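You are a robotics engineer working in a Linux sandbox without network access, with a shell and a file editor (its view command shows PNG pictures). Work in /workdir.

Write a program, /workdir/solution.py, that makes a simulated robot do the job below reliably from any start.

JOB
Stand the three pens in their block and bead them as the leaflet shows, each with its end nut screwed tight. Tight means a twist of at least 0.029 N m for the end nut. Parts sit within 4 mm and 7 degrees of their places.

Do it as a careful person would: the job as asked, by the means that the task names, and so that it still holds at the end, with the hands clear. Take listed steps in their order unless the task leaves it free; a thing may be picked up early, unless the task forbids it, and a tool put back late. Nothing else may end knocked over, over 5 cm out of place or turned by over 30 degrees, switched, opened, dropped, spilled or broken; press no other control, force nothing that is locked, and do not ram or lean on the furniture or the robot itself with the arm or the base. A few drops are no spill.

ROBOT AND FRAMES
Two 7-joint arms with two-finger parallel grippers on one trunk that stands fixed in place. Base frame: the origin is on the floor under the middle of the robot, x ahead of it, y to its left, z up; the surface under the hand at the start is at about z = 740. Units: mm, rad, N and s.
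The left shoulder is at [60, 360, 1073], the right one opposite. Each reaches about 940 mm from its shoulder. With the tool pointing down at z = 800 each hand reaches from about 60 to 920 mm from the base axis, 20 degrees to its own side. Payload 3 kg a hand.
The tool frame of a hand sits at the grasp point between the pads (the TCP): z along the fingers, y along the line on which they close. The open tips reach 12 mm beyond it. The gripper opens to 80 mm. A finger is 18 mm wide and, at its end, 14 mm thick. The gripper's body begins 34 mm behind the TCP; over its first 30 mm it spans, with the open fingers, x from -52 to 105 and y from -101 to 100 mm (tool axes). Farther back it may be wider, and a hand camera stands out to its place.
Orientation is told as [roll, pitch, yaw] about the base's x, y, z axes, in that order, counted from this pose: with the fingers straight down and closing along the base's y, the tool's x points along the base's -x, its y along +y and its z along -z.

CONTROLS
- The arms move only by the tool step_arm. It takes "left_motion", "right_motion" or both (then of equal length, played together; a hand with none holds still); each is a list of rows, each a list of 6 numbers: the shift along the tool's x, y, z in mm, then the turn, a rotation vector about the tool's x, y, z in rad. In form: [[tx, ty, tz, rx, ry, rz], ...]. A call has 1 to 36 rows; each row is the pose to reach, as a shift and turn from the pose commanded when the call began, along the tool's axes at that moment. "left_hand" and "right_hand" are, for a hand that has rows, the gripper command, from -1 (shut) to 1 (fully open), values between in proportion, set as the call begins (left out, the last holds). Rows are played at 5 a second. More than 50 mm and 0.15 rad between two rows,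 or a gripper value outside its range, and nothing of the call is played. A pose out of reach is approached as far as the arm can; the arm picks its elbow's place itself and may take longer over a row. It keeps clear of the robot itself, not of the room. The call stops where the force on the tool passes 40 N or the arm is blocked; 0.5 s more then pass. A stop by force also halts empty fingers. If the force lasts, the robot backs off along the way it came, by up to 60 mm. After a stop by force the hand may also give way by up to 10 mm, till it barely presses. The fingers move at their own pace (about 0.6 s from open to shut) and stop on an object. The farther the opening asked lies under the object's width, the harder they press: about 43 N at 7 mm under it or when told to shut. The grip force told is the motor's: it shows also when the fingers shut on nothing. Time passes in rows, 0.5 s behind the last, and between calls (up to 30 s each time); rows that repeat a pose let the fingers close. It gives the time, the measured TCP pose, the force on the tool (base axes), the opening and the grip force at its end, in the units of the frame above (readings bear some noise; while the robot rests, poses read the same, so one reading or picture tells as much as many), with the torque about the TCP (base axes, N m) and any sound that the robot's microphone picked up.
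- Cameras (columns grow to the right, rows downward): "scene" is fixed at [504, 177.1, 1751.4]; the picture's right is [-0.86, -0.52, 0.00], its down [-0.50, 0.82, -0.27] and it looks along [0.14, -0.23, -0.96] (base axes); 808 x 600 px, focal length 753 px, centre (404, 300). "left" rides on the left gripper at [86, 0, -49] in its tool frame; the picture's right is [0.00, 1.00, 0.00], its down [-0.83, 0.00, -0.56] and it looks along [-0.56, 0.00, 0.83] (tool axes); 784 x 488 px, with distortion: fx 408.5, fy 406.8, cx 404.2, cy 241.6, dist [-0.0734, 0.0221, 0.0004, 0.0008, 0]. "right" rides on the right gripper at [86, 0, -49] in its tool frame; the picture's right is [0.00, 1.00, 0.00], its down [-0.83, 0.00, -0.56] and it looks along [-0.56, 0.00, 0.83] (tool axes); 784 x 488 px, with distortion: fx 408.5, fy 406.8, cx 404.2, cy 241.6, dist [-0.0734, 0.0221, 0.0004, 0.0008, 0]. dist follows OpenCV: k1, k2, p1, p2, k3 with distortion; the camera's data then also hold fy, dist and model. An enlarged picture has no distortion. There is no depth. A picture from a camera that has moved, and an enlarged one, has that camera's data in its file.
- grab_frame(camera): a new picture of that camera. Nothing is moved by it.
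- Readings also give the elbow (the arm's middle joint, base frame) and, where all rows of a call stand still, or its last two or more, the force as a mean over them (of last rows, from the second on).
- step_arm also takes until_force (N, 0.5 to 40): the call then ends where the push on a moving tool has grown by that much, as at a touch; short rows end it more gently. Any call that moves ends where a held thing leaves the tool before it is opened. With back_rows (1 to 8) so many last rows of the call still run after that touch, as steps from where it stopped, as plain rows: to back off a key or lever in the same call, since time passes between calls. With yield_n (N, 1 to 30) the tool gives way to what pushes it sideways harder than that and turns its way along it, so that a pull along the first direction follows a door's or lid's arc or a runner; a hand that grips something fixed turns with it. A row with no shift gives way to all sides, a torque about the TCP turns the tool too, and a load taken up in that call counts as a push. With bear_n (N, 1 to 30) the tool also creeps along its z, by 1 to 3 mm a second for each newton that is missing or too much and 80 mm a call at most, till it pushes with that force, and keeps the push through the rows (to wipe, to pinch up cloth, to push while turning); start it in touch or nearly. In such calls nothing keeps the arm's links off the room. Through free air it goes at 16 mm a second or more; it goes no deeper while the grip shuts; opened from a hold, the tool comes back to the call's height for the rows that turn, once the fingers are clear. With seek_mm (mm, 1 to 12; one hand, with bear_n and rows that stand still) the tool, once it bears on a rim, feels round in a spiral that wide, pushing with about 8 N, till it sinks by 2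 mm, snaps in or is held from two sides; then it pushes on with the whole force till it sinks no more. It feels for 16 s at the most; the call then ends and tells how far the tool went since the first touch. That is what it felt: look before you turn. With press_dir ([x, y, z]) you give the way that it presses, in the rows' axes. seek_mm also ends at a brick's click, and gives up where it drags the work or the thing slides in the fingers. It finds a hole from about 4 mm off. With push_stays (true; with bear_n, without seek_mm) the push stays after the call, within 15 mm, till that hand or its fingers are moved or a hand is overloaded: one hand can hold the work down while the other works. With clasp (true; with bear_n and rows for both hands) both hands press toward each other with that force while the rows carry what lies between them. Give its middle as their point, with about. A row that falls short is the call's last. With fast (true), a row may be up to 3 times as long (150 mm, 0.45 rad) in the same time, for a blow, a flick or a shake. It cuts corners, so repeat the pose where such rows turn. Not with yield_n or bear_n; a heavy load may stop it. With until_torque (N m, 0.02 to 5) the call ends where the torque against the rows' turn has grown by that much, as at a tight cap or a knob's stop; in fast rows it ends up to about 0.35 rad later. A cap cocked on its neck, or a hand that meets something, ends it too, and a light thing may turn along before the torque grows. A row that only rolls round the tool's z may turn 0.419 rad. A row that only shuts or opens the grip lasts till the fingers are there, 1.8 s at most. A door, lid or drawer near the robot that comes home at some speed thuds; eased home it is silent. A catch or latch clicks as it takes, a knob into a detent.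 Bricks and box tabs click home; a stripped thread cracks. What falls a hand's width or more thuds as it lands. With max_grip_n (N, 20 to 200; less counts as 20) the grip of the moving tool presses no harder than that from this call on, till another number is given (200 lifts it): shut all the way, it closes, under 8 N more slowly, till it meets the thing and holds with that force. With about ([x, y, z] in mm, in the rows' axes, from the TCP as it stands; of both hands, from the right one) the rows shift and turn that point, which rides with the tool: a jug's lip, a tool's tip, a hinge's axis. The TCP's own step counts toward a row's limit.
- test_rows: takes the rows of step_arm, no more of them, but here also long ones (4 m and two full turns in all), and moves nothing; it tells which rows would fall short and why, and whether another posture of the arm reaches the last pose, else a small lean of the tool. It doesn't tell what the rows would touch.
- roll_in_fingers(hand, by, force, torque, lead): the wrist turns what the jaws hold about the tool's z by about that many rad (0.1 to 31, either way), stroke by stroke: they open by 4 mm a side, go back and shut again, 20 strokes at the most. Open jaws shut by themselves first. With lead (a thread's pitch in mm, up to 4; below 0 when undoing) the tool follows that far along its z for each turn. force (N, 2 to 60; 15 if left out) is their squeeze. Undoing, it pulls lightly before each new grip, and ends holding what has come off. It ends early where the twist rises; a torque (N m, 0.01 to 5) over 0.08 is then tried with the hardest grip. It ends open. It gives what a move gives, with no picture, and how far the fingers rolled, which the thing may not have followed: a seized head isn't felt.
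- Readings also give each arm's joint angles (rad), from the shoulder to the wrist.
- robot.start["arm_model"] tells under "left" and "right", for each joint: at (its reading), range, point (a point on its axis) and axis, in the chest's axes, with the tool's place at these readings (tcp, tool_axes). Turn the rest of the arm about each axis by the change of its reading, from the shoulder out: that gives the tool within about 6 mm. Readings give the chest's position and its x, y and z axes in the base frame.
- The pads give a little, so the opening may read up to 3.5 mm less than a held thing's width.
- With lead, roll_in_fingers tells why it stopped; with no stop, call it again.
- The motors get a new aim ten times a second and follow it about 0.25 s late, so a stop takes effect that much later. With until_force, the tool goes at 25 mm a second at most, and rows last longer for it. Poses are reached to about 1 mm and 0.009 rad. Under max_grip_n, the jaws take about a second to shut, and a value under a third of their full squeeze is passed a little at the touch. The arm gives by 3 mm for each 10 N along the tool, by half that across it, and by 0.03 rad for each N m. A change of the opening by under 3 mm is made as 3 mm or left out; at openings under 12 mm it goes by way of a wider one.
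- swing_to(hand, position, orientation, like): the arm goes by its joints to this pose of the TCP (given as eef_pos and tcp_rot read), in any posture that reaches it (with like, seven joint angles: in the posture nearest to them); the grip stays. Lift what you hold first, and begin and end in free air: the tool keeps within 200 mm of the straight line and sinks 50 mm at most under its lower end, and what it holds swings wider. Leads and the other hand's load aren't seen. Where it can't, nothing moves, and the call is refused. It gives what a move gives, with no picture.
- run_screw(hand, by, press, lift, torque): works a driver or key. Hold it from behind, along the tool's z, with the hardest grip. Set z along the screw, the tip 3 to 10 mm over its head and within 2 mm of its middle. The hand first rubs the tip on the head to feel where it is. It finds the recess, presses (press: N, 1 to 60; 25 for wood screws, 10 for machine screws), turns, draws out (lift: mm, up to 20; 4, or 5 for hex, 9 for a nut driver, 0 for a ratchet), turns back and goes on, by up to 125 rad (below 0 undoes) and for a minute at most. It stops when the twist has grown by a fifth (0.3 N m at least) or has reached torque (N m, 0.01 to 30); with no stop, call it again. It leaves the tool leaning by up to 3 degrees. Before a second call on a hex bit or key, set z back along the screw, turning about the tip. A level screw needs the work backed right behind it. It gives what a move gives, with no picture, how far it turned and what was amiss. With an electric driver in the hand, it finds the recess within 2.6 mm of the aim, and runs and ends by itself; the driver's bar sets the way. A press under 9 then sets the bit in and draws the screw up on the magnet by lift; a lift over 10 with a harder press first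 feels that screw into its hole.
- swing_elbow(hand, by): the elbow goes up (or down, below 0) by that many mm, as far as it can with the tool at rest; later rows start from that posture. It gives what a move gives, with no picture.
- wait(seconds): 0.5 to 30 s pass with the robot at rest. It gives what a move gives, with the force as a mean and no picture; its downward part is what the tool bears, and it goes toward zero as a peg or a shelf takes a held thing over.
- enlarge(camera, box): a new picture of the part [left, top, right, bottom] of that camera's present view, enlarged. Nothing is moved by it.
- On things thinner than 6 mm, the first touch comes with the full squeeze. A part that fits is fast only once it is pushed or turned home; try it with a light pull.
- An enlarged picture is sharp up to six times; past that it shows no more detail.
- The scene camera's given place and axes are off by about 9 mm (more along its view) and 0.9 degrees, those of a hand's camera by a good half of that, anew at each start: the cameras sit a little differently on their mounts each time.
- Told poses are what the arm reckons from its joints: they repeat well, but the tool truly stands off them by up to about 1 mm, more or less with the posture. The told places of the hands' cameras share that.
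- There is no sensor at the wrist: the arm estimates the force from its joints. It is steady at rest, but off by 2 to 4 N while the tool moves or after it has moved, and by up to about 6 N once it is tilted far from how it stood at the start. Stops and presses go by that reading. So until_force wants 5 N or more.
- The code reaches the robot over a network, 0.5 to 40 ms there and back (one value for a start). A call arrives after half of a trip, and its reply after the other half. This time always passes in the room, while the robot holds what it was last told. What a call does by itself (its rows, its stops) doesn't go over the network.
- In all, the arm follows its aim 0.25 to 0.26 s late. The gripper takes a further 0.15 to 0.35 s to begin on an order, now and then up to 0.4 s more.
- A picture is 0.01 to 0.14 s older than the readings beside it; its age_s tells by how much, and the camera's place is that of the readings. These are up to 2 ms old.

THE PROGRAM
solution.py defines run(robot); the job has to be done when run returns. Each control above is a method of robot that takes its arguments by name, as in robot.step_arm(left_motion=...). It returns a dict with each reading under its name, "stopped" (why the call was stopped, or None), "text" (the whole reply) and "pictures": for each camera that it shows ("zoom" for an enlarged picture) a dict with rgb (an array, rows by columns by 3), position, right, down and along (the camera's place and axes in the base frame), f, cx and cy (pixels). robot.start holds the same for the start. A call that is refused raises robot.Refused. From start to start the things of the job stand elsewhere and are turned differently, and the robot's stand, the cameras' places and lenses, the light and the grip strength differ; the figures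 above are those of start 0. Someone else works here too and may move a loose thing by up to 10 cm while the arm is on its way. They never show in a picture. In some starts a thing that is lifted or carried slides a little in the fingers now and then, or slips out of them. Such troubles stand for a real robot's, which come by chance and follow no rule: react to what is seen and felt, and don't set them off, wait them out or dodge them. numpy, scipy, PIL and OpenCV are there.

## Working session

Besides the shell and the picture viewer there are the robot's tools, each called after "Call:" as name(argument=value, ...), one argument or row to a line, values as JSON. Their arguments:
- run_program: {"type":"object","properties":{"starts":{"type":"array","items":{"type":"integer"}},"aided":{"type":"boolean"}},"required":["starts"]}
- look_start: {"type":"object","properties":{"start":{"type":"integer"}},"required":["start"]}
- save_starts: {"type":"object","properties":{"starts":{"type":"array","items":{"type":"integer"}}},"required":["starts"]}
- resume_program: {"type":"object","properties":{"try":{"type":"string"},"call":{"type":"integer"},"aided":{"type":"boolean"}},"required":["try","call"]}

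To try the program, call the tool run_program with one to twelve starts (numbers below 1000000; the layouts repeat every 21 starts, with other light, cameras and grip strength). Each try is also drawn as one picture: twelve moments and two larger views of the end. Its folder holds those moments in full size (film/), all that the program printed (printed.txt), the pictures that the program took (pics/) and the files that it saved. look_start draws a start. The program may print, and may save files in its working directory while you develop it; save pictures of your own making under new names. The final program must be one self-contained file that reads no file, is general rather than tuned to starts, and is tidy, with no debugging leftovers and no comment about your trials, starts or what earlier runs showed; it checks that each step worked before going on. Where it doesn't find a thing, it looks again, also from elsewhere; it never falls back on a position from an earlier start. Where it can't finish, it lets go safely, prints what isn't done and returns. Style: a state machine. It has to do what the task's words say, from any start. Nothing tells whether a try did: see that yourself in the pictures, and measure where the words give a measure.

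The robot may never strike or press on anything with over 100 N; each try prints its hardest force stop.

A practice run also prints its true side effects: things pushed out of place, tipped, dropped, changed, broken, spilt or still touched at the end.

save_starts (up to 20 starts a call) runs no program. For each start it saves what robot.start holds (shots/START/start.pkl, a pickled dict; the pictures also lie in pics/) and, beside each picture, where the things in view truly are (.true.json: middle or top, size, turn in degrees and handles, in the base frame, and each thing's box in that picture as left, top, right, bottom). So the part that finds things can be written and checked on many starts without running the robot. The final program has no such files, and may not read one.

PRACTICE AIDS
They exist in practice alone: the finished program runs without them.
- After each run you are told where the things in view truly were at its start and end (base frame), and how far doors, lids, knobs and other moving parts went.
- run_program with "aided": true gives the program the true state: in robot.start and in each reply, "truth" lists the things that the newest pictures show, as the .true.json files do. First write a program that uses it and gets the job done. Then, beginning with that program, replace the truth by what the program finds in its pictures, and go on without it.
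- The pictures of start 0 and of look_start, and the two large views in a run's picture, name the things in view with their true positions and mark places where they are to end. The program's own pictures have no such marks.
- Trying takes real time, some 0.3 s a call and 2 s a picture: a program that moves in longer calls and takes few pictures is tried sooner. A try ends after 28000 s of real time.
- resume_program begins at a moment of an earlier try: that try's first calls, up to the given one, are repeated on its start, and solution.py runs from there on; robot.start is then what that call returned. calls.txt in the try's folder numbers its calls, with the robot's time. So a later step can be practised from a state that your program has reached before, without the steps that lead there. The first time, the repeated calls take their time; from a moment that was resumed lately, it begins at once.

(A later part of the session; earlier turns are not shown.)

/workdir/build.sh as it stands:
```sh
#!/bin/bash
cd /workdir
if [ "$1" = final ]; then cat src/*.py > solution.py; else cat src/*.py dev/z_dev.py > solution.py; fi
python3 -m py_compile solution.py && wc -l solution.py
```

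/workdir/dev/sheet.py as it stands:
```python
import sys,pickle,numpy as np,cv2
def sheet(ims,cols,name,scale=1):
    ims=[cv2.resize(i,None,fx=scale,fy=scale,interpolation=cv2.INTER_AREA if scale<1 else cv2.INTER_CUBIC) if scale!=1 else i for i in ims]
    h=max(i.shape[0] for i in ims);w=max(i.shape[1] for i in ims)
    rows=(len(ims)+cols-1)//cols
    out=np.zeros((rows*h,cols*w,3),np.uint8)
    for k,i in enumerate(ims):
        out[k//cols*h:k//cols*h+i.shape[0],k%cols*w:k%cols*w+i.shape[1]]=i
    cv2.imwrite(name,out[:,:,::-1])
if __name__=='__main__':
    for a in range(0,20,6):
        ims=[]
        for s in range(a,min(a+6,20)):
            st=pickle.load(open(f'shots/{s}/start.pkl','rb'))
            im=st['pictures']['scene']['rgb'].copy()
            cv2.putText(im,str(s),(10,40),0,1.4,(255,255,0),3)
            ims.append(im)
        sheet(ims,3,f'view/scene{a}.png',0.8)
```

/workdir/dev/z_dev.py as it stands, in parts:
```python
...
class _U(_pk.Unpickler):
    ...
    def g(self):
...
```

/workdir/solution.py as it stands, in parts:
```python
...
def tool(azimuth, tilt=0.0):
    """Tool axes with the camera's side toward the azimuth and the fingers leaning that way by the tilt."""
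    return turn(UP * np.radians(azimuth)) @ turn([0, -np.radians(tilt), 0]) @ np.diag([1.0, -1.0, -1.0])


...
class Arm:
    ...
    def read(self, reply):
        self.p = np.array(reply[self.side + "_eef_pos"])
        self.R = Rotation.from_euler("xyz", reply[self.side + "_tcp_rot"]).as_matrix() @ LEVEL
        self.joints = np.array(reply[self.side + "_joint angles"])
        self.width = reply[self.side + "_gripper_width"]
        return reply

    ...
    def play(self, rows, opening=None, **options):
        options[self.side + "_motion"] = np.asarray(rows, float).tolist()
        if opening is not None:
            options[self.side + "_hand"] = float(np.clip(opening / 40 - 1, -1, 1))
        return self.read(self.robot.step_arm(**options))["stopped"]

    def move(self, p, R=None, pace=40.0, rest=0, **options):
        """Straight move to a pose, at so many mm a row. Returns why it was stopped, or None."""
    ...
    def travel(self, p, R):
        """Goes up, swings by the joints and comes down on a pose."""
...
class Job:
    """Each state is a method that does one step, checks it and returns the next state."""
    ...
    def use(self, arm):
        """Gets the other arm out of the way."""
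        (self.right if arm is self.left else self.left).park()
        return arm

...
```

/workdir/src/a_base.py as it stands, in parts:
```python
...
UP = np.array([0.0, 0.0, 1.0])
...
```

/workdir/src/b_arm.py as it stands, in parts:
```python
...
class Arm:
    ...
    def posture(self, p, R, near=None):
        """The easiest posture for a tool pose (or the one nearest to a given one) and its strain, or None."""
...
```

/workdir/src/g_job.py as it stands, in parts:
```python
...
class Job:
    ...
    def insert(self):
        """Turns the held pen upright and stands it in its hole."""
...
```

View /workdir/view/a.png

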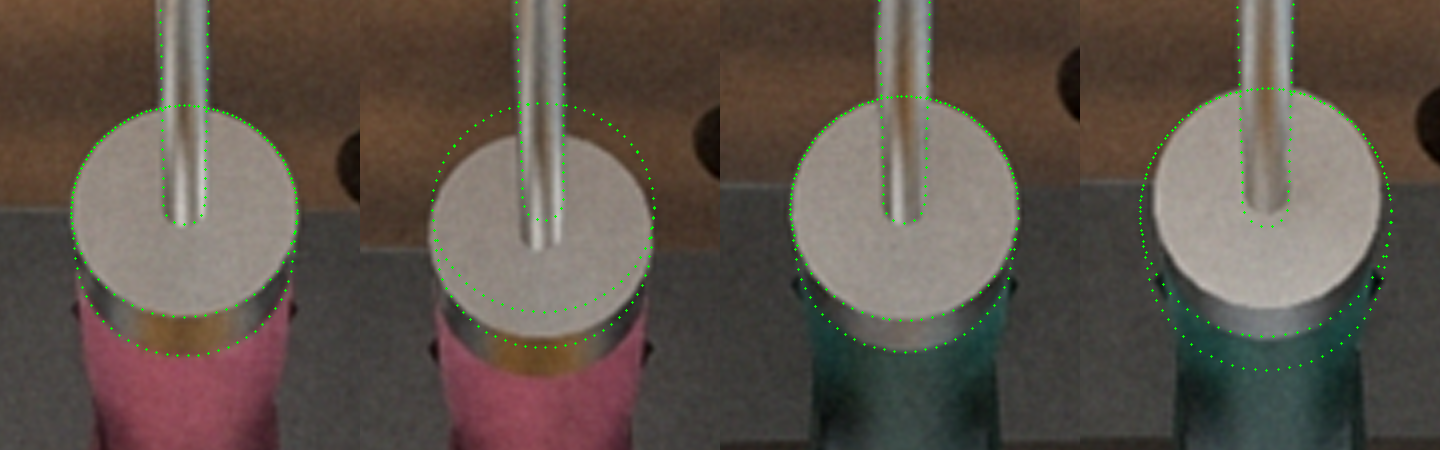

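```bash
cd /workdir && sed -n '/\] fetch steel/,+60p' runs/025_start2/dev_log.txt | cut -c1-175 | head -50; echo; sed -n '70,112p' runs/025_start11/dev_log.txt | cut -c1-175
```

```text
[209 285s] fetch steel nut right [ 800.7 -270.6  761.5] [97.4  0. ] off [0.  0.  5.4]
[215 298s]   locate 1 [ 800.7 -268.9  756.1] moved [0.  1.6 0. ] axis [-12.8  99.2   0. ] agree 0.63 | end nut err [0.7 1.1 2.1] tilt 90
[222 305s]   locate 1 [ 800.5 -269.   755. ] moved [-0.1 -0.  -1.1] axis [-12.8  99.2  -1.1] agree 0.92 | end nut err [0.5 1.  1. ] tilt 90
[224 307s]   locate 1 [ 800.3 -269.1  800. ] moved [-0.1 -0.   0. ] axis [-12.8  99.2   0.4] agree 0.87 | end nut err [ 0.3 -0.1  1. ] tilt 90
[224 307s] set_down steel nut right [ 800.5 -268.9  761.6] [97.1  0.2] off [-0.1  0.   5.5]
[236 321s]   locate 2 [ 726.  -361.   747.1] moved [-0.1 -0.   0.4] axis [-99.  -14.2  -0. ] agree 0.71 | end nut err [ 1.  -1.   0.1] tilt 90
[236 321s]   recognise nut [ 726.  -361.   747.1] moved [ 0.9 -0.  -1.1] axis [-99.  -14.2  -0. ] agree 0.71 | end nut err [ 1.  -1.   0.1] tilt 90
[236 321s] choose 
[236 321s] fetch steel nut right [ 724.  -361.3  756.2] [188.2 -25. ] off [ 2.  -0.   9.1]
[241 331s]   locate 1 [ 721.7 -364.8  747. ] moved [-4.3 -3.9 -0. ] axis [-99.  -14.2  -0. ] agree 0.07 | end nut err [ 53.7 -12.8   0. ] tilt 90
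[241 331s] SETBACK the steel nut is not where it was
[241 331s] recover 
[246 339s] survey 
[261 354s] find_fixtures 
[261 354s]   cpu 9
[261 354s] find_pens 
[261 354s]   fit 6 [ 756.5 -215.   740. ] moved [-1.5  1.   0. ] az -87.6 share 0.84 
[265 367s]   fit 2 [740.5  59.9 739.6] moved [ 0.5 -1.1 -0.4] az -90.1 share 0.77 
[265 367s]   locate 2 [740.5  59.9 762.8] moved [-5.5  1.9 -0.4] axis [ -0.   0. 100.] agree 0.96 | pen block err [ 0.5 -0.1 -0.2] tilt 0
[269 373s]   locate 2 [714.  351.6 760.3] moved [-1.5 -2.1  6.2] axis [99.7  8.2  0.2] agree 0.78 | pink pen err [-2.  -0.4  1.3] tilt 90
[269 373s]   locate 2 [669.5 347.7 760.6] moved [ 0.9 -2.   5.6] axis [-99.6  -9.    1.5] agree 0.37 | pink pen err [-46.5  -4.3   1.6] tilt 90
[273 379s]   locate 2 [718.1 300.8 760.3] moved [-1.4 -0.8  6.1] axis [99.7  8.1  0.2] agree 0.77 | teal pen err [-1.9 -0.2  1.3] tilt 90
[273 379s]   locate 2 [674.  297.  760.5] moved [ 1.4 -1.   4. ] axis [-99.6  -8.6   3.4] agree 0.39 | teal pen err [-46.   -4.    1.5] tilt 90
[277 384s]   locate 2 [710.8 401.3 759.2] moved [-0.5 -6.4  5.8] axis [99.7  7.7 -0.8] agree 0.72 | black pen err [-1.2  0.3  0.2] tilt 90
[277 384s]   locate 2 [666.1 397.9 759.4] moved [1.4 1.3 4. ] axis [-99.7  -7.4   2. ] agree 0.34 | black pen err [-45.9  -3.1   0.4] tilt 90
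[277 384s]   cpu 9
[277 384s] find_parts 
[283 394s]   locate 2 [ 907.  -127.9  761.1] moved [0.  0.1 0.1] axis [ -0.9 100.    0. ] agree 0.42 | white diamond bead err [ 80.  -52.9  11.1] tilt 0
[283 394s]   recognise nut [ 907.  -127.9  761.1] moved [11.   6.1  8.1] axis [ -0.9 100.    0. ] agree 0.42 | white diamond bead err [ 80.  -52.9  11.1] tilt 0
[290 404s]   locate 2 [ 665.3 -352.9  747.3] moved [-0.2  0.1  0.3] axis [-93.6  35.1   0. ] agree 0.78 | end nut err [ 0.3 -0.9  0.3] tilt 90
[290 404s]   recognise nut [ 665.3 -352.9  747.3] moved [-0.7 -0.9 -5.7] axis [-93.6  35.1   0. ] agree 0.78 | end nut err [ 0.3 -0.9  0.3] tilt 90
[297 413s]   locate 2 [ 908.1 -127.5  760.4] moved [ 0.3  0.1 -0.2] axis [  2. 100.   0.] agree 0.43 | white diamond bead err [ 81.1 -52.5  10.4] tilt 0
[297 413s]   recognise nut [ 908.1 -127.5  760.4] moved [12.1 -9.5  7.4] axis [  2. 100.   0.] agree 0.43 | white diamond bead err [ 81.1 -52.5  10.4] tilt 0
[306 427s]   locate 2 [787.6  11.6 746.3] moved [0.1 0.1 0.3] axis [-10.2 -99.5  -0. ] agree 0.18 | yellow round bead err [-54.4  15.6  -3.7] tilt 0
[306 427s]   recognise nut [787.6  11.6 746.3] moved [ -4.4 -10.4  -6.7] axis [-10.2 -99.5  -0. ] agree 0.18 | yellow round bead err [-54.4  15.6  -3.7] tilt 0
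[306 427s]   cpu 12
[306 427s] survey 
[325 454s] find_fixtures 
[325 454s] find_pens 
[325 454s]   fit 6 [ 756.  -214.9  740. ] moved [ 0.  -0.9  0. ] az -87.6 share 0.83 
[330 467s]   fit 2 [740.4  59.7 739.7] moved [-0.6 -1.3 -0.3] az -90.0 share 0.71 
[330 467s]   locate 2 [740.4  59.7 762.9] moved [-3.6  1.7 -0.3] axis [ -0.   0. 100.] agree 0.97 | pen block err [ 0.4 -0.3 -0.1] tilt 0
[334 474s]   locate 2 [713.9 351.7 760.4] moved [ 0.7 -4.3  6.3] axis [99.7  8.2  0.2] agree 0.79 | pink pen err [-2.1 -0.3  1.4] tilt 90
[334 474s]   locate 2 [670.  348.3 759.9] moved [3.3 3.7 6.9] axis [-99.7  -7.3  -1.3] agree 0.37 | pink pen err [-46.   -3.7   0.9] tilt 90
[338 480s]   locate 2 [719.4 300.5 758.4] moved [ 2.1 -4.5  6.9] axis [99.7  6.7 -3.5] agree 0.73 | teal pen err [-0.6 -0.5 -0.6] tilt 90
[338 480s]   locate 2 [674.8 297.1 759.8] moved [4.  3.8 4.3] axis [-99.6  -9.1   2.1] agree 0.40 | teal pen err [-45.2  -3.9   0.8] tilt 90
[342 486s]   locate 2 [710.6 401.4 759.7] moved [ 1.1 -1.9  6.1] axis [99.7  7.7 -0.6] agree 0.72 | black pen err [-1.4  0.4  0.7] tilt 90
[342 486s]   locate 2 [647.6 412.5 746. ] moved [-14.8   9.4  -6.8] axis [-99.9  -4.3  -1.6] agree 0.21 | black pen err [-64.4  11.5 -13. ] tilt 90
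[342 486s]   cpu 11
[342 486s] find_parts 

[277 385s] find_fixtures 
[277 385s] find_pens 
[277 385s]   fit 6 [ 798.8 -250.1  740. ] moved [-1.2 -0.1 -0. ] az 84.3 share 0.57 
[281 396s]   fit 2 [648.9  26.2 740.1] moved [-1.1  0.2  0.1] az -81.8 share 0.78 
[281 396s]   locate 2 [648.9  26.2 763.3] moved [-1.1  0.2  0.1] axis [ -0.  -0. 100.] agree 0.92 | pen block err [0.9 0.2 0.3] tilt 0
[291 408s]   locate 2 [829.6 250.7 760.9] moved [-4.7 -1.4  6.6] axis [ 86.5 -50.1   0.4] agree 0.68 | pink pen err [-0.4  0.7  1.9] tilt 90
[291 408s]   locate 2 [786.9 275.5 760.9] moved [-6.8 -0.2  6. ] axis [-86.7  49.9   1.1] agree 0.37 | pink pen err [-43.1  25.5   1.9] tilt 90
[295 415s]   locate 2 [804.2 206.3 761.8] moved [-1.9 -1.6  7.4] axis [ 86.3 -50.5   0.6] agree 0.69 | teal pen err [-0.8  0.3  2.8] tilt 90
[295 415s]   locate 2 [765.2 229.1 761.6] moved [-0.5 -2.8  7.3] axis [-86.5  50.2   0.5] agree 0.39 | teal pen err [-39.8  23.1   2.6] tilt 90
[299 422s]   locate 2 [852.9 295.5 759.1] moved [-9.3  1.5  4.4] axis [ 86.4 -50.4   1.1] agree 0.54 | black pen err [-3.1  2.5  0.1] tilt 90
[299 422s]   locate 2 [814.8 317.9 758.3] moved [-7.2 -0.4  5. ] axis [-86.1  50.8  -0.9] agree 0.33 | black pen err [-41.2  24.9  -0.7] tilt 90
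[299 422s]   cpu 10
[299 422s] find_parts 
[307 436s]   locate 2 [ 858.6 -315.9  749.2] moved [0.1 0.1 0.2] axis [  -2.7 -100.    -0. ] agree 0.27 | end nut err [16.6 12.1 -6.8] tilt 0
[307 436s]   recognise nut [ 858.6 -315.9  749.2] moved [-5.4 -3.9 -3.8] axis [  -2.7 -100.    -0. ] agree 0.27 | end nut err [16.6 12.1 -6.8] tilt 0
[313 441s]   locate 2 [ 864.  -264.6  748.9] moved [-0.  -0.1 -0.1] axis [  -1.2 -100.     0. ] agree 0.22 | end nut err [22.  63.4 -7.1] tilt 0
[313 441s]   recognise nut [ 864.  -264.6  748.9] moved [-4.   9.4 -4.1] axis [  -1.2 -100.     0. ] agree 0.22 | end nut err [22.  63.4 -7.1] tilt 0
[322 454s]   locate 2 [868.5 305.5 748.1] moved [ 0.3  0.  -0.1] axis [-86.2  50.8   0. ] agree 0.34 | black pen err [ 12.5  12.5 -10.9] tilt 90
[322 454s]   recognise nut [868.5 305.5 748.1] moved [-5.5  1.5 -4.9] axis [-86.2  50.8   0. ] agree 0.34 | black pen err [ 12.5  12.5 -10.9] tilt 90
[332 468s]   locate 2 [ 944.6 -582.5  760.9] moved [-0.4  0.   0.4] axis [-100.    -1.2    0. ] agree 0.22 | end nut err [ 102.6 -254.5    4.9] tilt 0
[332 468s]   recognise nut [ 944.6 -582.5  760.9] moved [  4.6 -10.5   7.9] axis [-100.    -1.2    0. ] agree 0.22 | end nut err [ 102.6 -254.5    4.9] tilt 0
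[332 468s]   cpu 11
[332 468s] survey 
[350 489s] find_fixtures 
[350 489s]   cpu 9
[350 489s] find_pens 
[350 489s]   fit 6 [ 798.4 -249.7  740. ] moved [-1.6  0.3 -0. ] az 84.3 share 0.74 
[355 502s]   fit 2 [648.   26.1 740.8] moved [0.  0.1 0.8] az -81.8 share 0.68 
[355 502s]   locate 2 [648.   26.1 764. ] moved [0.  0.1 0.8] axis [ -0.  -0. 100.] agree 0.95 | pen block err [0.  0.1 1. ] tilt 0
[365 514s]   locate 2 [829.3 250.7 761.1] moved [-3.  -1.5  7.1] axis [ 86.5 -50.1   0. ] agree 0.69 | pink pen err [-0.7  0.7  2.1] tilt 90
[365 514s]   locate 2 [788.1 274.6 760.9] moved [-3.6 -1.3  7. ] axis [-86.5  50.2  -0.1] agree 0.39 | pink pen err [-41.9  24.6   1.9] tilt 90
[369 520s]   locate 2 [804.6 206.1 761. ] moved [-1.5  0.3  6.4] axis [ 86.2 -50.7   0.8] agree 0.72 | teal pen err [-0.4  0.1  2. ] tilt 90
[369 520s]   locate 2 [763.2 230.3 760.6] moved [-2.6  0.3  6.8] axis [-86.4  50.3  -0.3] agree 0.40 | teal pen err [-41.8  24.3   1.6] tilt 90
[373 527s]   locate 2 [853.4 295.1 759. ] moved [-6.8  1.1  4.6] axis [ 86.4 -50.3   0.6] agree 0.56 | black pen err [-2.6  2.1 -0. ] tilt 90
[373 527s]   locate 2 [815.5 317.5 758.2] moved [-4.6 -0.9  5. ] axis [-86.  51.  -1.] agree 0.34 | black pen err [-40.5  24.5  -0.8] tilt 90
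[373 527s]   cpu 11
[373 527s] find_parts 
[381 542s]   locate 2 [ 795.7 -274.2  756.1] moved [-0.3 -0.2  0.6] axis [  0.  -0. 100.] agree 0.78 | end nut err [-1.3  0.8  0.1] tilt 0
[381 542s]   recognise nut [ 795.7 -274.2  756.1] moved [-2.3 -0.2  3.1] axis [  0.  -0. 100.] agree 0.78 | end nut err [-1.3  0.8  0.1] tilt 0
[387 548s]   locate 2 [ 840.6 -326.9  756.1] moved [0.1 0.1 0.1] axis [ -0.   0. 100.] agree 0.84 | end nut err [-1.4  1.1  0.1] tilt 0
[387 548s]   recognise nut [ 840.6 -326.9  756.1] moved [-5.4 -0.9  3.1] axis [ -0.   0. 100.] agree 0.84 | end nut err [-1.4  1.1  0.1] tilt 0
[397 563s]   locate 2 [971.9 175.8 754.5] moved [ 0.1  0.  -0.2] axis [  -2.2 -100.     0. ] agree 0.39 | pink pen err [141.9 -74.2  -4.5] tilt 90
[397 563s]   recognise nut [971.9 175.8 754.5] moved [9.9 9.8 1.5] axis [  -2.2 -100.     0. ] agree 0.39 | pink pen err [141.9 -74.2  -4.5] tilt 90
```

```bash
cd /workdir && sed -n '/\] hold_pen/,$p' runs/025_start19/dev_log.txt | cut -c1-185 | head -56
```

```text
[720 909s] hold_pen 
[728 919s]   locate 2 [622.  -43.3 847.1] moved [-0.9 -0.7  0.2] axis [  0.2  -0.2 100. ] agree 0.62 | orange round bead err [-1.  -0.3  7.1] tilt 0
[735 928s] tighten 
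[740 936s]   locate 2 [621.9 -42.9 900.8] moved [-0.8 -0.4  1.8] axis [  0.   0. 100.] agree 0.67 | end nut err [-0.1  0.1 -0.2] tilt 0
[776 1027s]   STOP roll_in_fingers the twist at the wrist rose to the torque asked for [621.8 -42.7 906. ]
[776 1027s]   roll 3.927 4 [621.8 -42.7 906. ]
[777 1038s]   STOP roll_in_fingers the twist at the wrist rose to the torque asked for [621.8 -42.7 906. ]
[777 1038s]   roll 0.035 2 [621.8 -42.7 906. ]
[780 1042s] choose 
[780 1042s] hold_pen 
[785 1046s]   locate 2 [612.   24.9 846.8] moved [-0.1  0.2 -0.1] axis [ -0.5  -2.1 100. ] agree 0.59 | blue barrel bead err [ 1.  -0.1  6.8] tilt 2
[792 1055s] tighten 
[798 1062s]   locate 2 [611.6  27.6 901.3] moved [-0.9  0.8  2.4] axis [ -0.  -0. 100.] agree 0.66 | end nut err [ 0.6 -0.4  0.3] tilt 1
[834 1155s]   STOP roll_in_fingers the twist at the wrist rose to the torque asked for [612.3  27.3 906.5]
[834 1155s]   roll 3.334 4 [612.3  27.3 906.5]
[835 1166s]   STOP roll_in_fingers the twist at the wrist rose to the torque asked for [612.5  27.5 906.7]
[835 1166s]   roll 0.035 2 [612.5  27.5 906.7]
[838 1170s] choose 
[838 1170s] hold_pen 
[843 1174s]   locate 2 [599.4  93.6 846.9] moved [0.2 1.  0. ] axis [-3.1 -3.4 99.9] agree 0.59 | white round bead err [ 0.4 -0.4  6.9] tilt 3
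[850 1183s] tighten 
[856 1190s]   locate 2 [601.6  96.3 900.8] moved [-0.7  0.3  1.9] axis [  0.  -0. 100.] agree 0.70 | end nut err [ 0.6  0.3 -0.2] tilt 0
[892 1287s]   STOP roll_in_fingers the twist at the wrist rose to the torque asked for [602.6  95.6 905.6]
[892 1287s]   roll 3.892 4 [602.6  95.6 905.6]
[893 1298s]   STOP roll_in_fingers the twist at the wrist rose to the torque asked for [602.7  95.5 905.7]
[893 1298s]   roll 0.035 2 [602.7  95.5 905.7]
[896 1302s] choose 
[896 1302s] check_all 
[906 1314s]   locate 2 [603.9  96.3 846.6] moved [-1.5  0.4 -0.3] axis [  3.1  -0.1 100. ] agree 0.62 | white round bead err [0.9 0.3 6.6] tilt 2
[906 1314s]   locate 2 [603.1  96.5 839.9] moved [-0.8  0.3  0.2] axis [  2.8   0.2 100. ] agree 0.51 | white round bead err [ 0.1  0.5 -0.1] tilt 2
[906 1314s]   locate 2 [604.3  96.6 859.6] moved [-0.1  0.4 -0.1] axis [  2.8   0.2 100. ] agree 0.62 | red diamond bead err [ 0.3  0.6 -0.4] tilt 2
[906 1314s]   locate 2 [604.9  96.2 879.6] moved [-0. -0.  0.] axis [  2.8   0.2 100. ] agree 0.53 | yellow round bead err [ 0.9  0.2 -0.4] tilt 2
[906 1314s]   locate 2 [605.7  96.3 898. ] moved [ 0.2 -0.  -0.6] axis [  2.8   0.2 100. ] agree 0.55 | end nut err [0.7 0.3 0. ] tilt 2
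[910 1319s]   locate 2 [613.2  25.7 846.9] moved [-0.8  0.5 -0.1] axis [  1.5  -1.6 100. ] agree 0.62 | blue barrel bead err [0.2 0.7 6.9] tilt 1
[910 1319s]   locate 2 [613.2  25.8 839.8] moved [-0.  -0.1 -0. ] axis [  1.3  -1.7 100. ] agree 0.64 | blue barrel bead err [ 0.2  0.8 -0.2] tilt 1
[910 1319s]   locate 2 [613.5  25.6 859.8] moved [-0.   0.1 -0.1] axis [  1.3  -1.7 100. ] agree 0.51 | white diamond bead err [ 0.5  0.6 -0.2] tilt 1
[910 1319s]   locate 2 [613.9  25.3 879.8] moved [ 0.1  0.1 -0. ] axis [  1.3  -1.7 100. ] agree 0.51 | green round bead err [-0.1  0.3 -0.2] tilt 1
[910 1319s]   locate 2 [613.8  24.7 898. ] moved [-0.2 -0.2 -0.8] axis [  1.3  -1.7 100. ] agree 0.63 | end nut err [-0.2  0.7  0. ] tilt 1
[918 1330s]   locate 2 [624.2 -43.4 846.3] moved [-0.7  0.4 -0.6] axis [  2.3  -1.3 100. ] agree 0.58 | orange round bead err [ 0.2 -0.4  6.3] tilt 2
[918 1330s]   locate 2 [624.6 -43.2 839.3] moved [ 0.6  0.1 -0. ] axis [  2.4  -1.5 100. ] agree 0.50 | orange round bead err [ 0.6 -0.2 -0.7] tilt 2
[918 1330s]   locate 2 [624.3 -43.4 859.5] moved [-0.2  0.2  0.2] axis [  2.4  -1.5 100. ] agree 0.62 | purple barrel bead err [ 0.3 -0.4 -0.5] tilt 2
[918 1330s]   locate 2 [624.8 -43.9 879.2] moved [-0.2 -0.1 -0.1] axis [  2.4  -1.5 100. ] agree 0.46 | pink diamond bead err [-0.2  0.1 -0.8] tilt 2
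[918 1330s]   locate 2 [625.1 -44.5 897.8] moved [-0.3 -0.3 -0.5] axis [  2.4  -1.5 100. ] agree 0.56 | end nut err [-0.9 -0.5 -0.2] tilt 2
[918 1330s] survey 
[936 1351s] find_fixtures 
[936 1351s] find_pens 
[936 1351s]   fit 6 [ 729.4 -193.8  740. ] moved [-0.6  0.2 -0. ] az -90.0 share 0.87 
[940 1361s]   fit 2 [612.9  27.4 739.5] moved [ 0.9 -0.6 -0.5] az -81.5 share 0.70 
[940 1361s]   locate 2 [612.9  27.4 762.7] moved [ 0.9 -0.6 -0.5] axis [ -0.  -0. 100.] agree 0.82 | pen block err [ 0.9  0.4 -0.3] tilt 0
[944 1365s]   locate 2 [603.5  96.3 846.8] moved [-2.1 -0.2  0.3] axis [  3.1  -0.1 100. ] agree 0.63 | white round bead err [0.5 0.3 6.8] tilt 2
[944 1365s]   locate 2 [602.6  96.4 840.2] moved [-1.2 -0.1  0.4] axis [  2.3  -0.3 100. ] agree 0.52 | white round bead err [-0.4  0.4  0.2] tilt 2
[944 1365s]   locate 2 [603.9  96.6 859.9] moved [-0.4  0.2  0.1] axis [  2.3  -0.3 100. ] agree 0.62 | red diamond bead err [-0.1  0.6 -0.1] tilt 2
[944 1365s]   locate 2 [604.6  96.3 879.7] moved [-0.1 -0.1 -0.1] axis [  2.3  -0.3 100. ] agree 0.53 | yellow round bead err [ 0.6  0.3 -0.3] tilt 2
[944 1365s]   locate 2 [605.   96.3 898.2] moved [-0.1  0.  -0.5] axis [  2.3  -0.3 100. ] agree 0.56 | end nut err [0.  0.3 0.2] tilt 2
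[948 1370s]   locate 2 [613.2  25.8 847. ] moved [-1.4  0.   0.5] axis [  1.7  -1.6 100. ] agree 0.62 | blue barrel bead err [0.2 0.8 7. ] tilt 1
[948 1370s]   locate 2 [613.1  25.9 840. ] moved [-0.3 -0.4  0. ] axis [  1.   -2.2 100. ] agree 0.64 | blue barrel bead err [ 0.1  0.9 -0. ] tilt 1
```

```bash
cd /workdir && grep -B5 "SETBACK the fingers met" runs/025_start11/dev_log.txt | cut -c1-260; grep -B4 "SETBACK the left arm did not" runs/025_start16/dev_log.txt | cut -c1-300;  grep -B3 "SETBACK the white round bead is not" runs/025_start16/dev_log.txt | cut -c1-200; grep -h NOTE runs/025_start*/dev_log.txt | cut -c1-250 | head
```

```text
[903 1219s]   locate 1 [659.  133.4 933. ] moved [ 0.  0. -0.] axis [ -0.1   1.7 100. ] agree 0.70 | yellow round bead err [-1.   0.4  1. ] tilt 0
[912 1229s]   locate 1 [640.   94.2 880.9] moved [ 2.1 -1.   0.4] axis [  0.4   0.  100. ] agree 0.75 | yellow round bead err [-0.   0.2  0.9] tilt 1
[912 1229s] choose 
[912 1229s] fetch green round bead right [803.  -36.5 755.1] [30. 12.] off [-0.6  0.   6.1]
[919 1241s]   locate 1 [804.2 -36.1 749. ] moved [ 0.6  0.1 -0. ] axis [ -0.  -0. 100.] agree 0.88 | green round bead err [-0.8  0.9 -1. ] tilt 0
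[921 1244s] SETBACK the fingers met something beside the green round bead
[1338 1774s] choose 
[1338 1774s] fetch yellow round bead left [794.   29.9 755.1] [180. -12.] off [0.2 0.  2.3]
[1343 1780s]   locate 1 [792.3  29.3 752.7] moved [-2.  -0.5 -0.1] axis [  0.   0. 100.] agree 0.89 | yellow round bead err [-2.7  0.3  2.7] tilt 0
[1350 1787s]   locate 1 [792.3  29.5 752.3] moved [-0.   0.  -0.4] axis [ -0.8   0.  100. ] agree 0.97 | yellow round bead err [-2.7 -0.5  2.3] tilt 0
[1351 1788s] SETBACK the left arm did not get to [792.  30. 800.]: it fell short
[995 1367s] choose 
[995 1367s] fetch white round bead right [ 697.  -264.4  761.5] [195.   0.] off [0.  0.  2.9]
[1003 1381s]   locate 1 [ 696.5 -265.   758.6] moved [-0.5 -0.6  0. ] axis [  0.   0. 100.] agree 0.09 | white round bead err [-27.5 -18.    0.6] tilt 0
[1003 1381s] SETBACK the white round bead is not where it was
```

```bash
cd /workdir && cat > dev/st.py <<'EOF'
# load a saved state offline
import sys,gzip,pickle,glob; sys.path.insert(0,'/workdir/dev')
from rv import *
class FR:
    class Refused(Exception): pass
def load(path):
    rb=FR()
    class U(pickle.Unpickler):
        def persistent_load(s,k): return rb if k=='robot' else None if k=='view' else globals()[k]
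    job,small=U(gzip.open(path)).load(); rb.start=small
    return job
def state(run,n):
    fs=sorted(glob.glob(f'/workdir/runs/{run}/states/*.pkl'),key=lambda f:(int(os.path.basename(f).split('_')[0]),os.path.getmtime(f)))
    f=[f for f in fs if int(os.path.basename(f).split('_')[0])<=n][-1]; print(os.path.basename(f)); return load(f)
EOF
cat > /tmp/t.py <<'EOF'
import sys; sys.path.insert(0,'dev')
from st import *
for run,n in (('025_start11',912),('025_start16',1338)):
    J=state(run,n); g=J.grasp; a=g.arm
    for dz in (0,28,45,55,170):
        q,s=a.posture(g.p+dz*UP,g.R); print(dz,q[:7],s)
    print(a.limits.T)
    J=state(run,n+14); print([ (x.p,x.joints) for x in J.arms if x.side==a.side])
EOF
python3 /tmp/t.py; sed -n '913,922p' runs/025_start11/calls.txt; sed -n '1339,1352p' runs/025_start16/calls.txt
```

```text
912_fetch.pkl
0 [ 0.33  1.22  0.12  1.   -0.12  0.72 -3.22] 0.8685583412301672
28 [ 0.33  1.16  0.12  1.05 -0.12  0.74 -3.22] 0.8200910835408968
45 [ 0.33  1.12  0.12  1.07 -0.12  0.75 -3.22] 0.7991717683636533
55 [ 0.33  1.1   0.12  1.08 -0.11  0.76 -3.22] 0.788973778009428
170 [ 0.37  0.91  0.06  1.11 -0.02  0.91 -3.25] 0.7368638025064379
[[-2.86 -1.73 -2.86  0.1  -2.86 -0.58 -3.65]
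 [ 2.86  1.73  2.86  3.04  2.86  3.12  2.08]]
921_recover.pkl
[(array([804.8, -34.8, 760.3]), array([ 0.35,  1.22,  0.1 ,  1.  , -0.1 ,  0.71, -3.22]))]
1338_fetch.pkl
0 [ 0.47  1.2  -0.06  1.02 -0.06  0.73  0.49] 0.6644671971771371
28 [ 0.47  1.14 -0.05  1.07 -0.06  0.75  0.49] 0.6217555445813288
45 [ 0.47  1.1  -0.05  1.09 -0.07  0.76  0.49] 0.6026908189730422
55 [ 0.46  1.08 -0.05  1.1  -0.07  0.77  0.49] 0.5932169304286876
170 [ 0.44  0.9  -0.01  1.13 -0.1   0.93  0.49] 0.5412631713190577
[[-2.86 -1.73 -2.86  0.1  -2.86 -0.58 -3.65]
 [ 2.86  1.73  2.86  3.04  2.86  3.12  2.08]]
1351_finish.pkl
[(array([790.1,  30. , 795. ]), array([ 0.48,  1.1 , -0.07,  1.11, -0.04,  0.75,  0.48]))]
913 1230.6 s step_arm
914 1233.0 s swing_to
915 1233.9 s step_arm
916 1238.6 s swing_to
917 1239.9 s step_arm
918 1241.4 s step_arm
919 1241.4 s enlarge
920 1242.4 s step_arm
921 1244.1 s step_arm
922 1245.4 s step_arm
1339 1775.4 s step_arm
1340 1777.4 s swing_to
1341 1778.6 s step_arm
1342 1780.2 s step_arm
1343 1780.2 s enlarge
1344 1781.1 s step_arm
1345 1782.8 s step_arm
1346 1783.7 s step_arm
1347 1784.6 s step_arm
1348 1785.5 s step_arm
1349 1786.6 s step_arm
1350 1786.6 s enlarge
1351 1788.0 s step_arm
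1352 1789.1 s step_arm
```

```bash
cd /workdir && cat src/[a-g]_*.py > solution.py && cat >> solution.py <<'EOF'

def run(robot):
    np.set_printoptions(precision=2, suppress=True, linewidth=200)
    J = Job(robot); log = open('x.txt', 'w')
    for arm, p, R in ((J.left, np.array([792, 30, 790.]), tool(180, -12)), (J.right, np.array([803, -36, 790.]), tool(30, 12))):
        J.use(arm).travel(p + 55 * UP, R)
        def mv(name, q, **k):
            t0 = robot.wait(seconds=0.5)['time'] if 0 else 0
            s = arm.move(q, R, **k); print(name, arm.p - q, s, arm.joints, file=log)
        print('at', arm.p - p - 55 * UP, file=log)
        mv('28', p + 28 * UP); mv('down', p, until_force=10)
        for i in range(3): mv('settle', p, rest=1)
        r = arm.read(robot.wait(seconds=2)); print('wait', arm.p - p, file=log)
        arm.play(np.zeros((2, 6))); print('zero', arm.p - p, file=log)
        mv('up', p + 45 * UP, pace=15, rest=1)
        r = arm.read(robot.step_arm(**{arm.side + '_motion': [[0] * 6] * 3})); print('zero', arm.p - p - 45 * UP, r['text'][:600], file=log)
        mv('down', p, rest=3); mv('up', p + 45 * UP, pace=15, rest=4)
        r = arm.read(robot.step_arm(**{arm.side + '_motion': [[0, 0, 45, 0, 0, 0]]})); print('raw', arm.p - p, r['text'][:300], file=log)
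        r = arm.read(robot.step_arm(**{arm.side + '_motion': [[0] * 6] * 3})); print('zero', arm.p - p, file=log)
EOF
```

```text
(no output)
```

Call:
run_program(
  starts=[16],
)

```text
start 16: the program ran to its end; ended at 54 s after 37 calls; force stops 0; side effects: none; picture: runs/026_start16/film.png
truly, at the start (base frame, mm): pen block middle [655.0, 93.0, 763.0], turned 83.0 degrees; pink pen middle [839.0, 296.0, 759.0], turned -117.0 degrees; white round bead middle [698.0, -264.0, 758.0], turned 58.0 degrees; red diamond bead middle [731.0, 12.0, 750.0], turned -133.0 degrees; yellow round bead middle [795.0, 29.0, 750.0], turned 72.0 degrees; teal pen middle [816.0, 251.0, 759.0], turned -117.0 degrees; blue barrel bead middle [812.0, -328.0, 750.0], turned 35.0 degrees; white diamond bead middle [691.0, -72.0, 750.0], turned 26.0 degrees; green round bead middle [642.0, -104.0, 750.0], turned -50.0 degrees; black pen middle [861.0, 341.0, 759.0], turned -117.0 degrees; orange round bead middle [871.0, -278.0, 750.0], turned -44.0 degrees; purple barrel bead middle [743.0, 71.0, 750.0], turned -170.0 degrees; pink diamond bead middle [602.0, -223.0, 750.0], turned -168.0 degrees; end nut middle [730.0, -219.0, 756.0], turned -90.0 degrees; end nut middle [730.0, -171.0, 756.0], turned -90.0 degrees; end nut middle [780.0, -267.0, 756.0], turned -90.0 degrees
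truly, at the end (base frame, mm): pen block middle [655.0, 93.0, 763.0], turned 83.0 degrees; pink pen middle [839.0, 296.0, 759.0], turned -117.0 degrees; white round bead middle [698.0, -264.0, 758.0], turned 58.0 degrees; red diamond bead middle [731.0, 12.0, 750.0], turned -133.0 degrees; yellow round bead middle [795.0, 29.0, 750.0], turned 72.0 degrees; teal pen middle [816.0, 251.0, 759.0], turned -117.0 degrees; blue barrel bead middle [812.0, -328.0, 750.0], turned 35.0 degrees; white diamond bead middle [691.0, -72.0, 750.0], turned 26.0 degrees; green round bead middle [642.0, -104.0, 750.0], turned -50.0 degrees; black pen middle [861.0, 341.0, 759.0], turned -117.0 degrees; orange round bead middle [871.0, -278.0, 750.0], turned -44.0 degrees; purple barrel bead middle [743.0, 71.0, 750.0], turned -170.0 degrees; pink diamond bead middle [602.0, -223.0, 750.0], turned -168.0 degrees; end nut middle [730.0, -219.0, 756.0], turned -90.0 degrees; end nut middle [730.0, -171.0, 756.0], turned -90.0 degrees; end nut middle [780.0, -267.0, 756.0], turned -90.0 degrees
```

```bash
cd /workdir && ./build.sh && cat runs/026_start16/x.txt | cut -c1-330
```

```text
1692 solution.py
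at [0.5 0.4 0. ]
28 [ 0.3 -0.1  2.1] None [ 0.43  1.05  0.01  1.12 -0.14  0.78  0.52]
down [-0.3  0.3 -1.7] None [ 0.43  1.11  0.01  1.09 -0.14  0.75  0.53]
settle [-0.2  0.3 -0.9] None [ 0.43  1.11  0.01  1.09 -0.14  0.75  0.53]
settle [ 0.5 -1.   0.4] None [ 0.44  1.11  0.    1.09 -0.14  0.75  0.53]
settle [0.4 0.9 0.6] None [ 0.43  1.11  0.01  1.1  -0.14  0.75  0.52]
wait [0.4 0.8 0.6]
zero [0.4 0.9 0.6]
up [-0.5 -0.2 -0.6] None [ 0.43  1.02  0.01  1.14 -0.13  0.79  0.52]
zero [-0.5 -0.2 -0.7] time: 18.1
left_eef_pos: [791.5, 29.8, 834.3]
left_tcp_rot: [-0.002, -0.208, 0.0]
left_ft_force: [-1.8, 0.3, 0.5]
left_mean force: [-1.71, 0.47, 0.53]
left_torque: [0.01, -0.16, 0.23]
left_gripper_width: 79.9
left_grip_force: 0.0
left_joint angles: [0.429, 1.025, 0.012, 1.14, -0.134, 0.792, 0.52]
left_elbow: [344.0, 229.0, 1167.0]
right_eef_pos: [479.6, -479.8, 1050.0]
right_tcp_rot: [0.0, 0.002, 0.0]
right_ft_force: [-1.3, 0.5, 1.0]
right_mean force: [-1.32, 0.57, 0.99]
right_torque: [-0.08, -0.13, -0.04]
right_gripper_width: 79.9
right_grip_force: 0.1
right_joint angles: [-0.075, -0.314, -0.
down [-0.3  0.2  0.4] None [ 0.44  1.11  0.    1.1  -0.14  0.75  0.53]
up [ 0.2 -0.1 -0.4] None [ 0.43  1.02  0.01  1.14 -0.13  0.79  0.52]
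raw [ 9.4 -0.5  1. ] time: 22.4
left_eef_pos: [801.4, 29.5, 791.0]
left_tcp_rot: [-0.002, -0.207, 0.0]
left_ft_force: [-0.2, 0.7, -0.4]
left_torque: [0.01, -0.21, 0.25]
left_gripper_width: 79.9
left_grip_force: 0.1
left_joint angles: [0.428, 1.154, 0.009, 1.016, -0.129, 0.785, 0.513]
left_elbow: [353.1, 226.0, 1126.0]
r
zero [ 9.3 -0.4  1. ]
at [-0.8 -0.1 -1.1]
28 [ 0.8 -0.1  0.7] None [ 0.35  1.09  0.09  1.08 -0.07  0.78 -3.23]
down [-0.4  0.2 -0.9] None [ 0.35  1.14  0.09  1.06 -0.08  0.73 -3.23]
settle [ 0.  -0.1  0.5] None [ 0.35  1.14  0.09  1.06 -0.08  0.73 -3.23]
settle [0.3 0.1 0.2] None [ 0.35  1.15  0.09  1.04 -0.08  0.76 -3.23]
settle [0.3 0.1 0.2] None [ 0.36  1.14  0.09  1.05 -0.08  0.75 -3.23]
wait [0.3 0.1 0.2]
zero [0.3 0.1 0.2]
up [ 0.  -0.8  0. ] None [ 0.34  1.04  0.1   1.11 -0.08  0.78 -3.23]
zero [-0.1 -0.6 -0.1] time: 48.1
left_eef_pos: [480.7, 479.7, 1050.3]
left_tcp_rot: [0.005, 0.006, -0.005]
left_ft_force: [0.0, 0.9, 1.2]
left_mean force: [0.03, 0.94, 1.17]
left_torque: [-0.17, -0.09, 0.18]
left_gripper_width: 79.9
left_grip_force: 0.1
left_joint angles: [-0.211, -0.305, -0.061, 2.456, -0.03, 0.995, -0.26]
left_elbow: [42.8, 361.9, 1399.2]
right_eef_pos: [802.9, -36.6, 834.9]
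right_tcp_rot: [0.0, 0.215, -2.618]
right_ft_force: [-1.4, 2.1, 3.1]
right_mean force: [-1.39, 2.13, 2.94]
right_torque: [-0.25, -0.02, -0.01]
right_gripper_width: 79.9
right_grip_force: 0.0
right_joint angles: [0.342, 1.045,
down [-0.8  0.1 -0.4] None [ 0.34  1.14  0.11  1.05 -0.09  0.75 -3.23]
up [ 0.6  0.5 -0.2] None [ 0.36  1.05  0.08  1.1  -0.06  0.79 -3.24]
raw [8.1 4.4 0.8] time: 52.6
left_eef_pos: [480.8, 479.7, 1050.2]
left_tcp_rot: [0.005, 0.006, -0.005]
left_ft_force: [-0.3, 0.8, 1.1]
left_torque: [-0.12, -0.17, 0.08]
left_gripper_width: 79.9
left_grip_force: 0.0
left_joint angles: [-0.211, -0.305, -0.061, 2.456, -0.03, 0.995, -0.26]
left_elbow: [42.8, 361.9, 1399.
zero [8.2 4.3 1.1]
```

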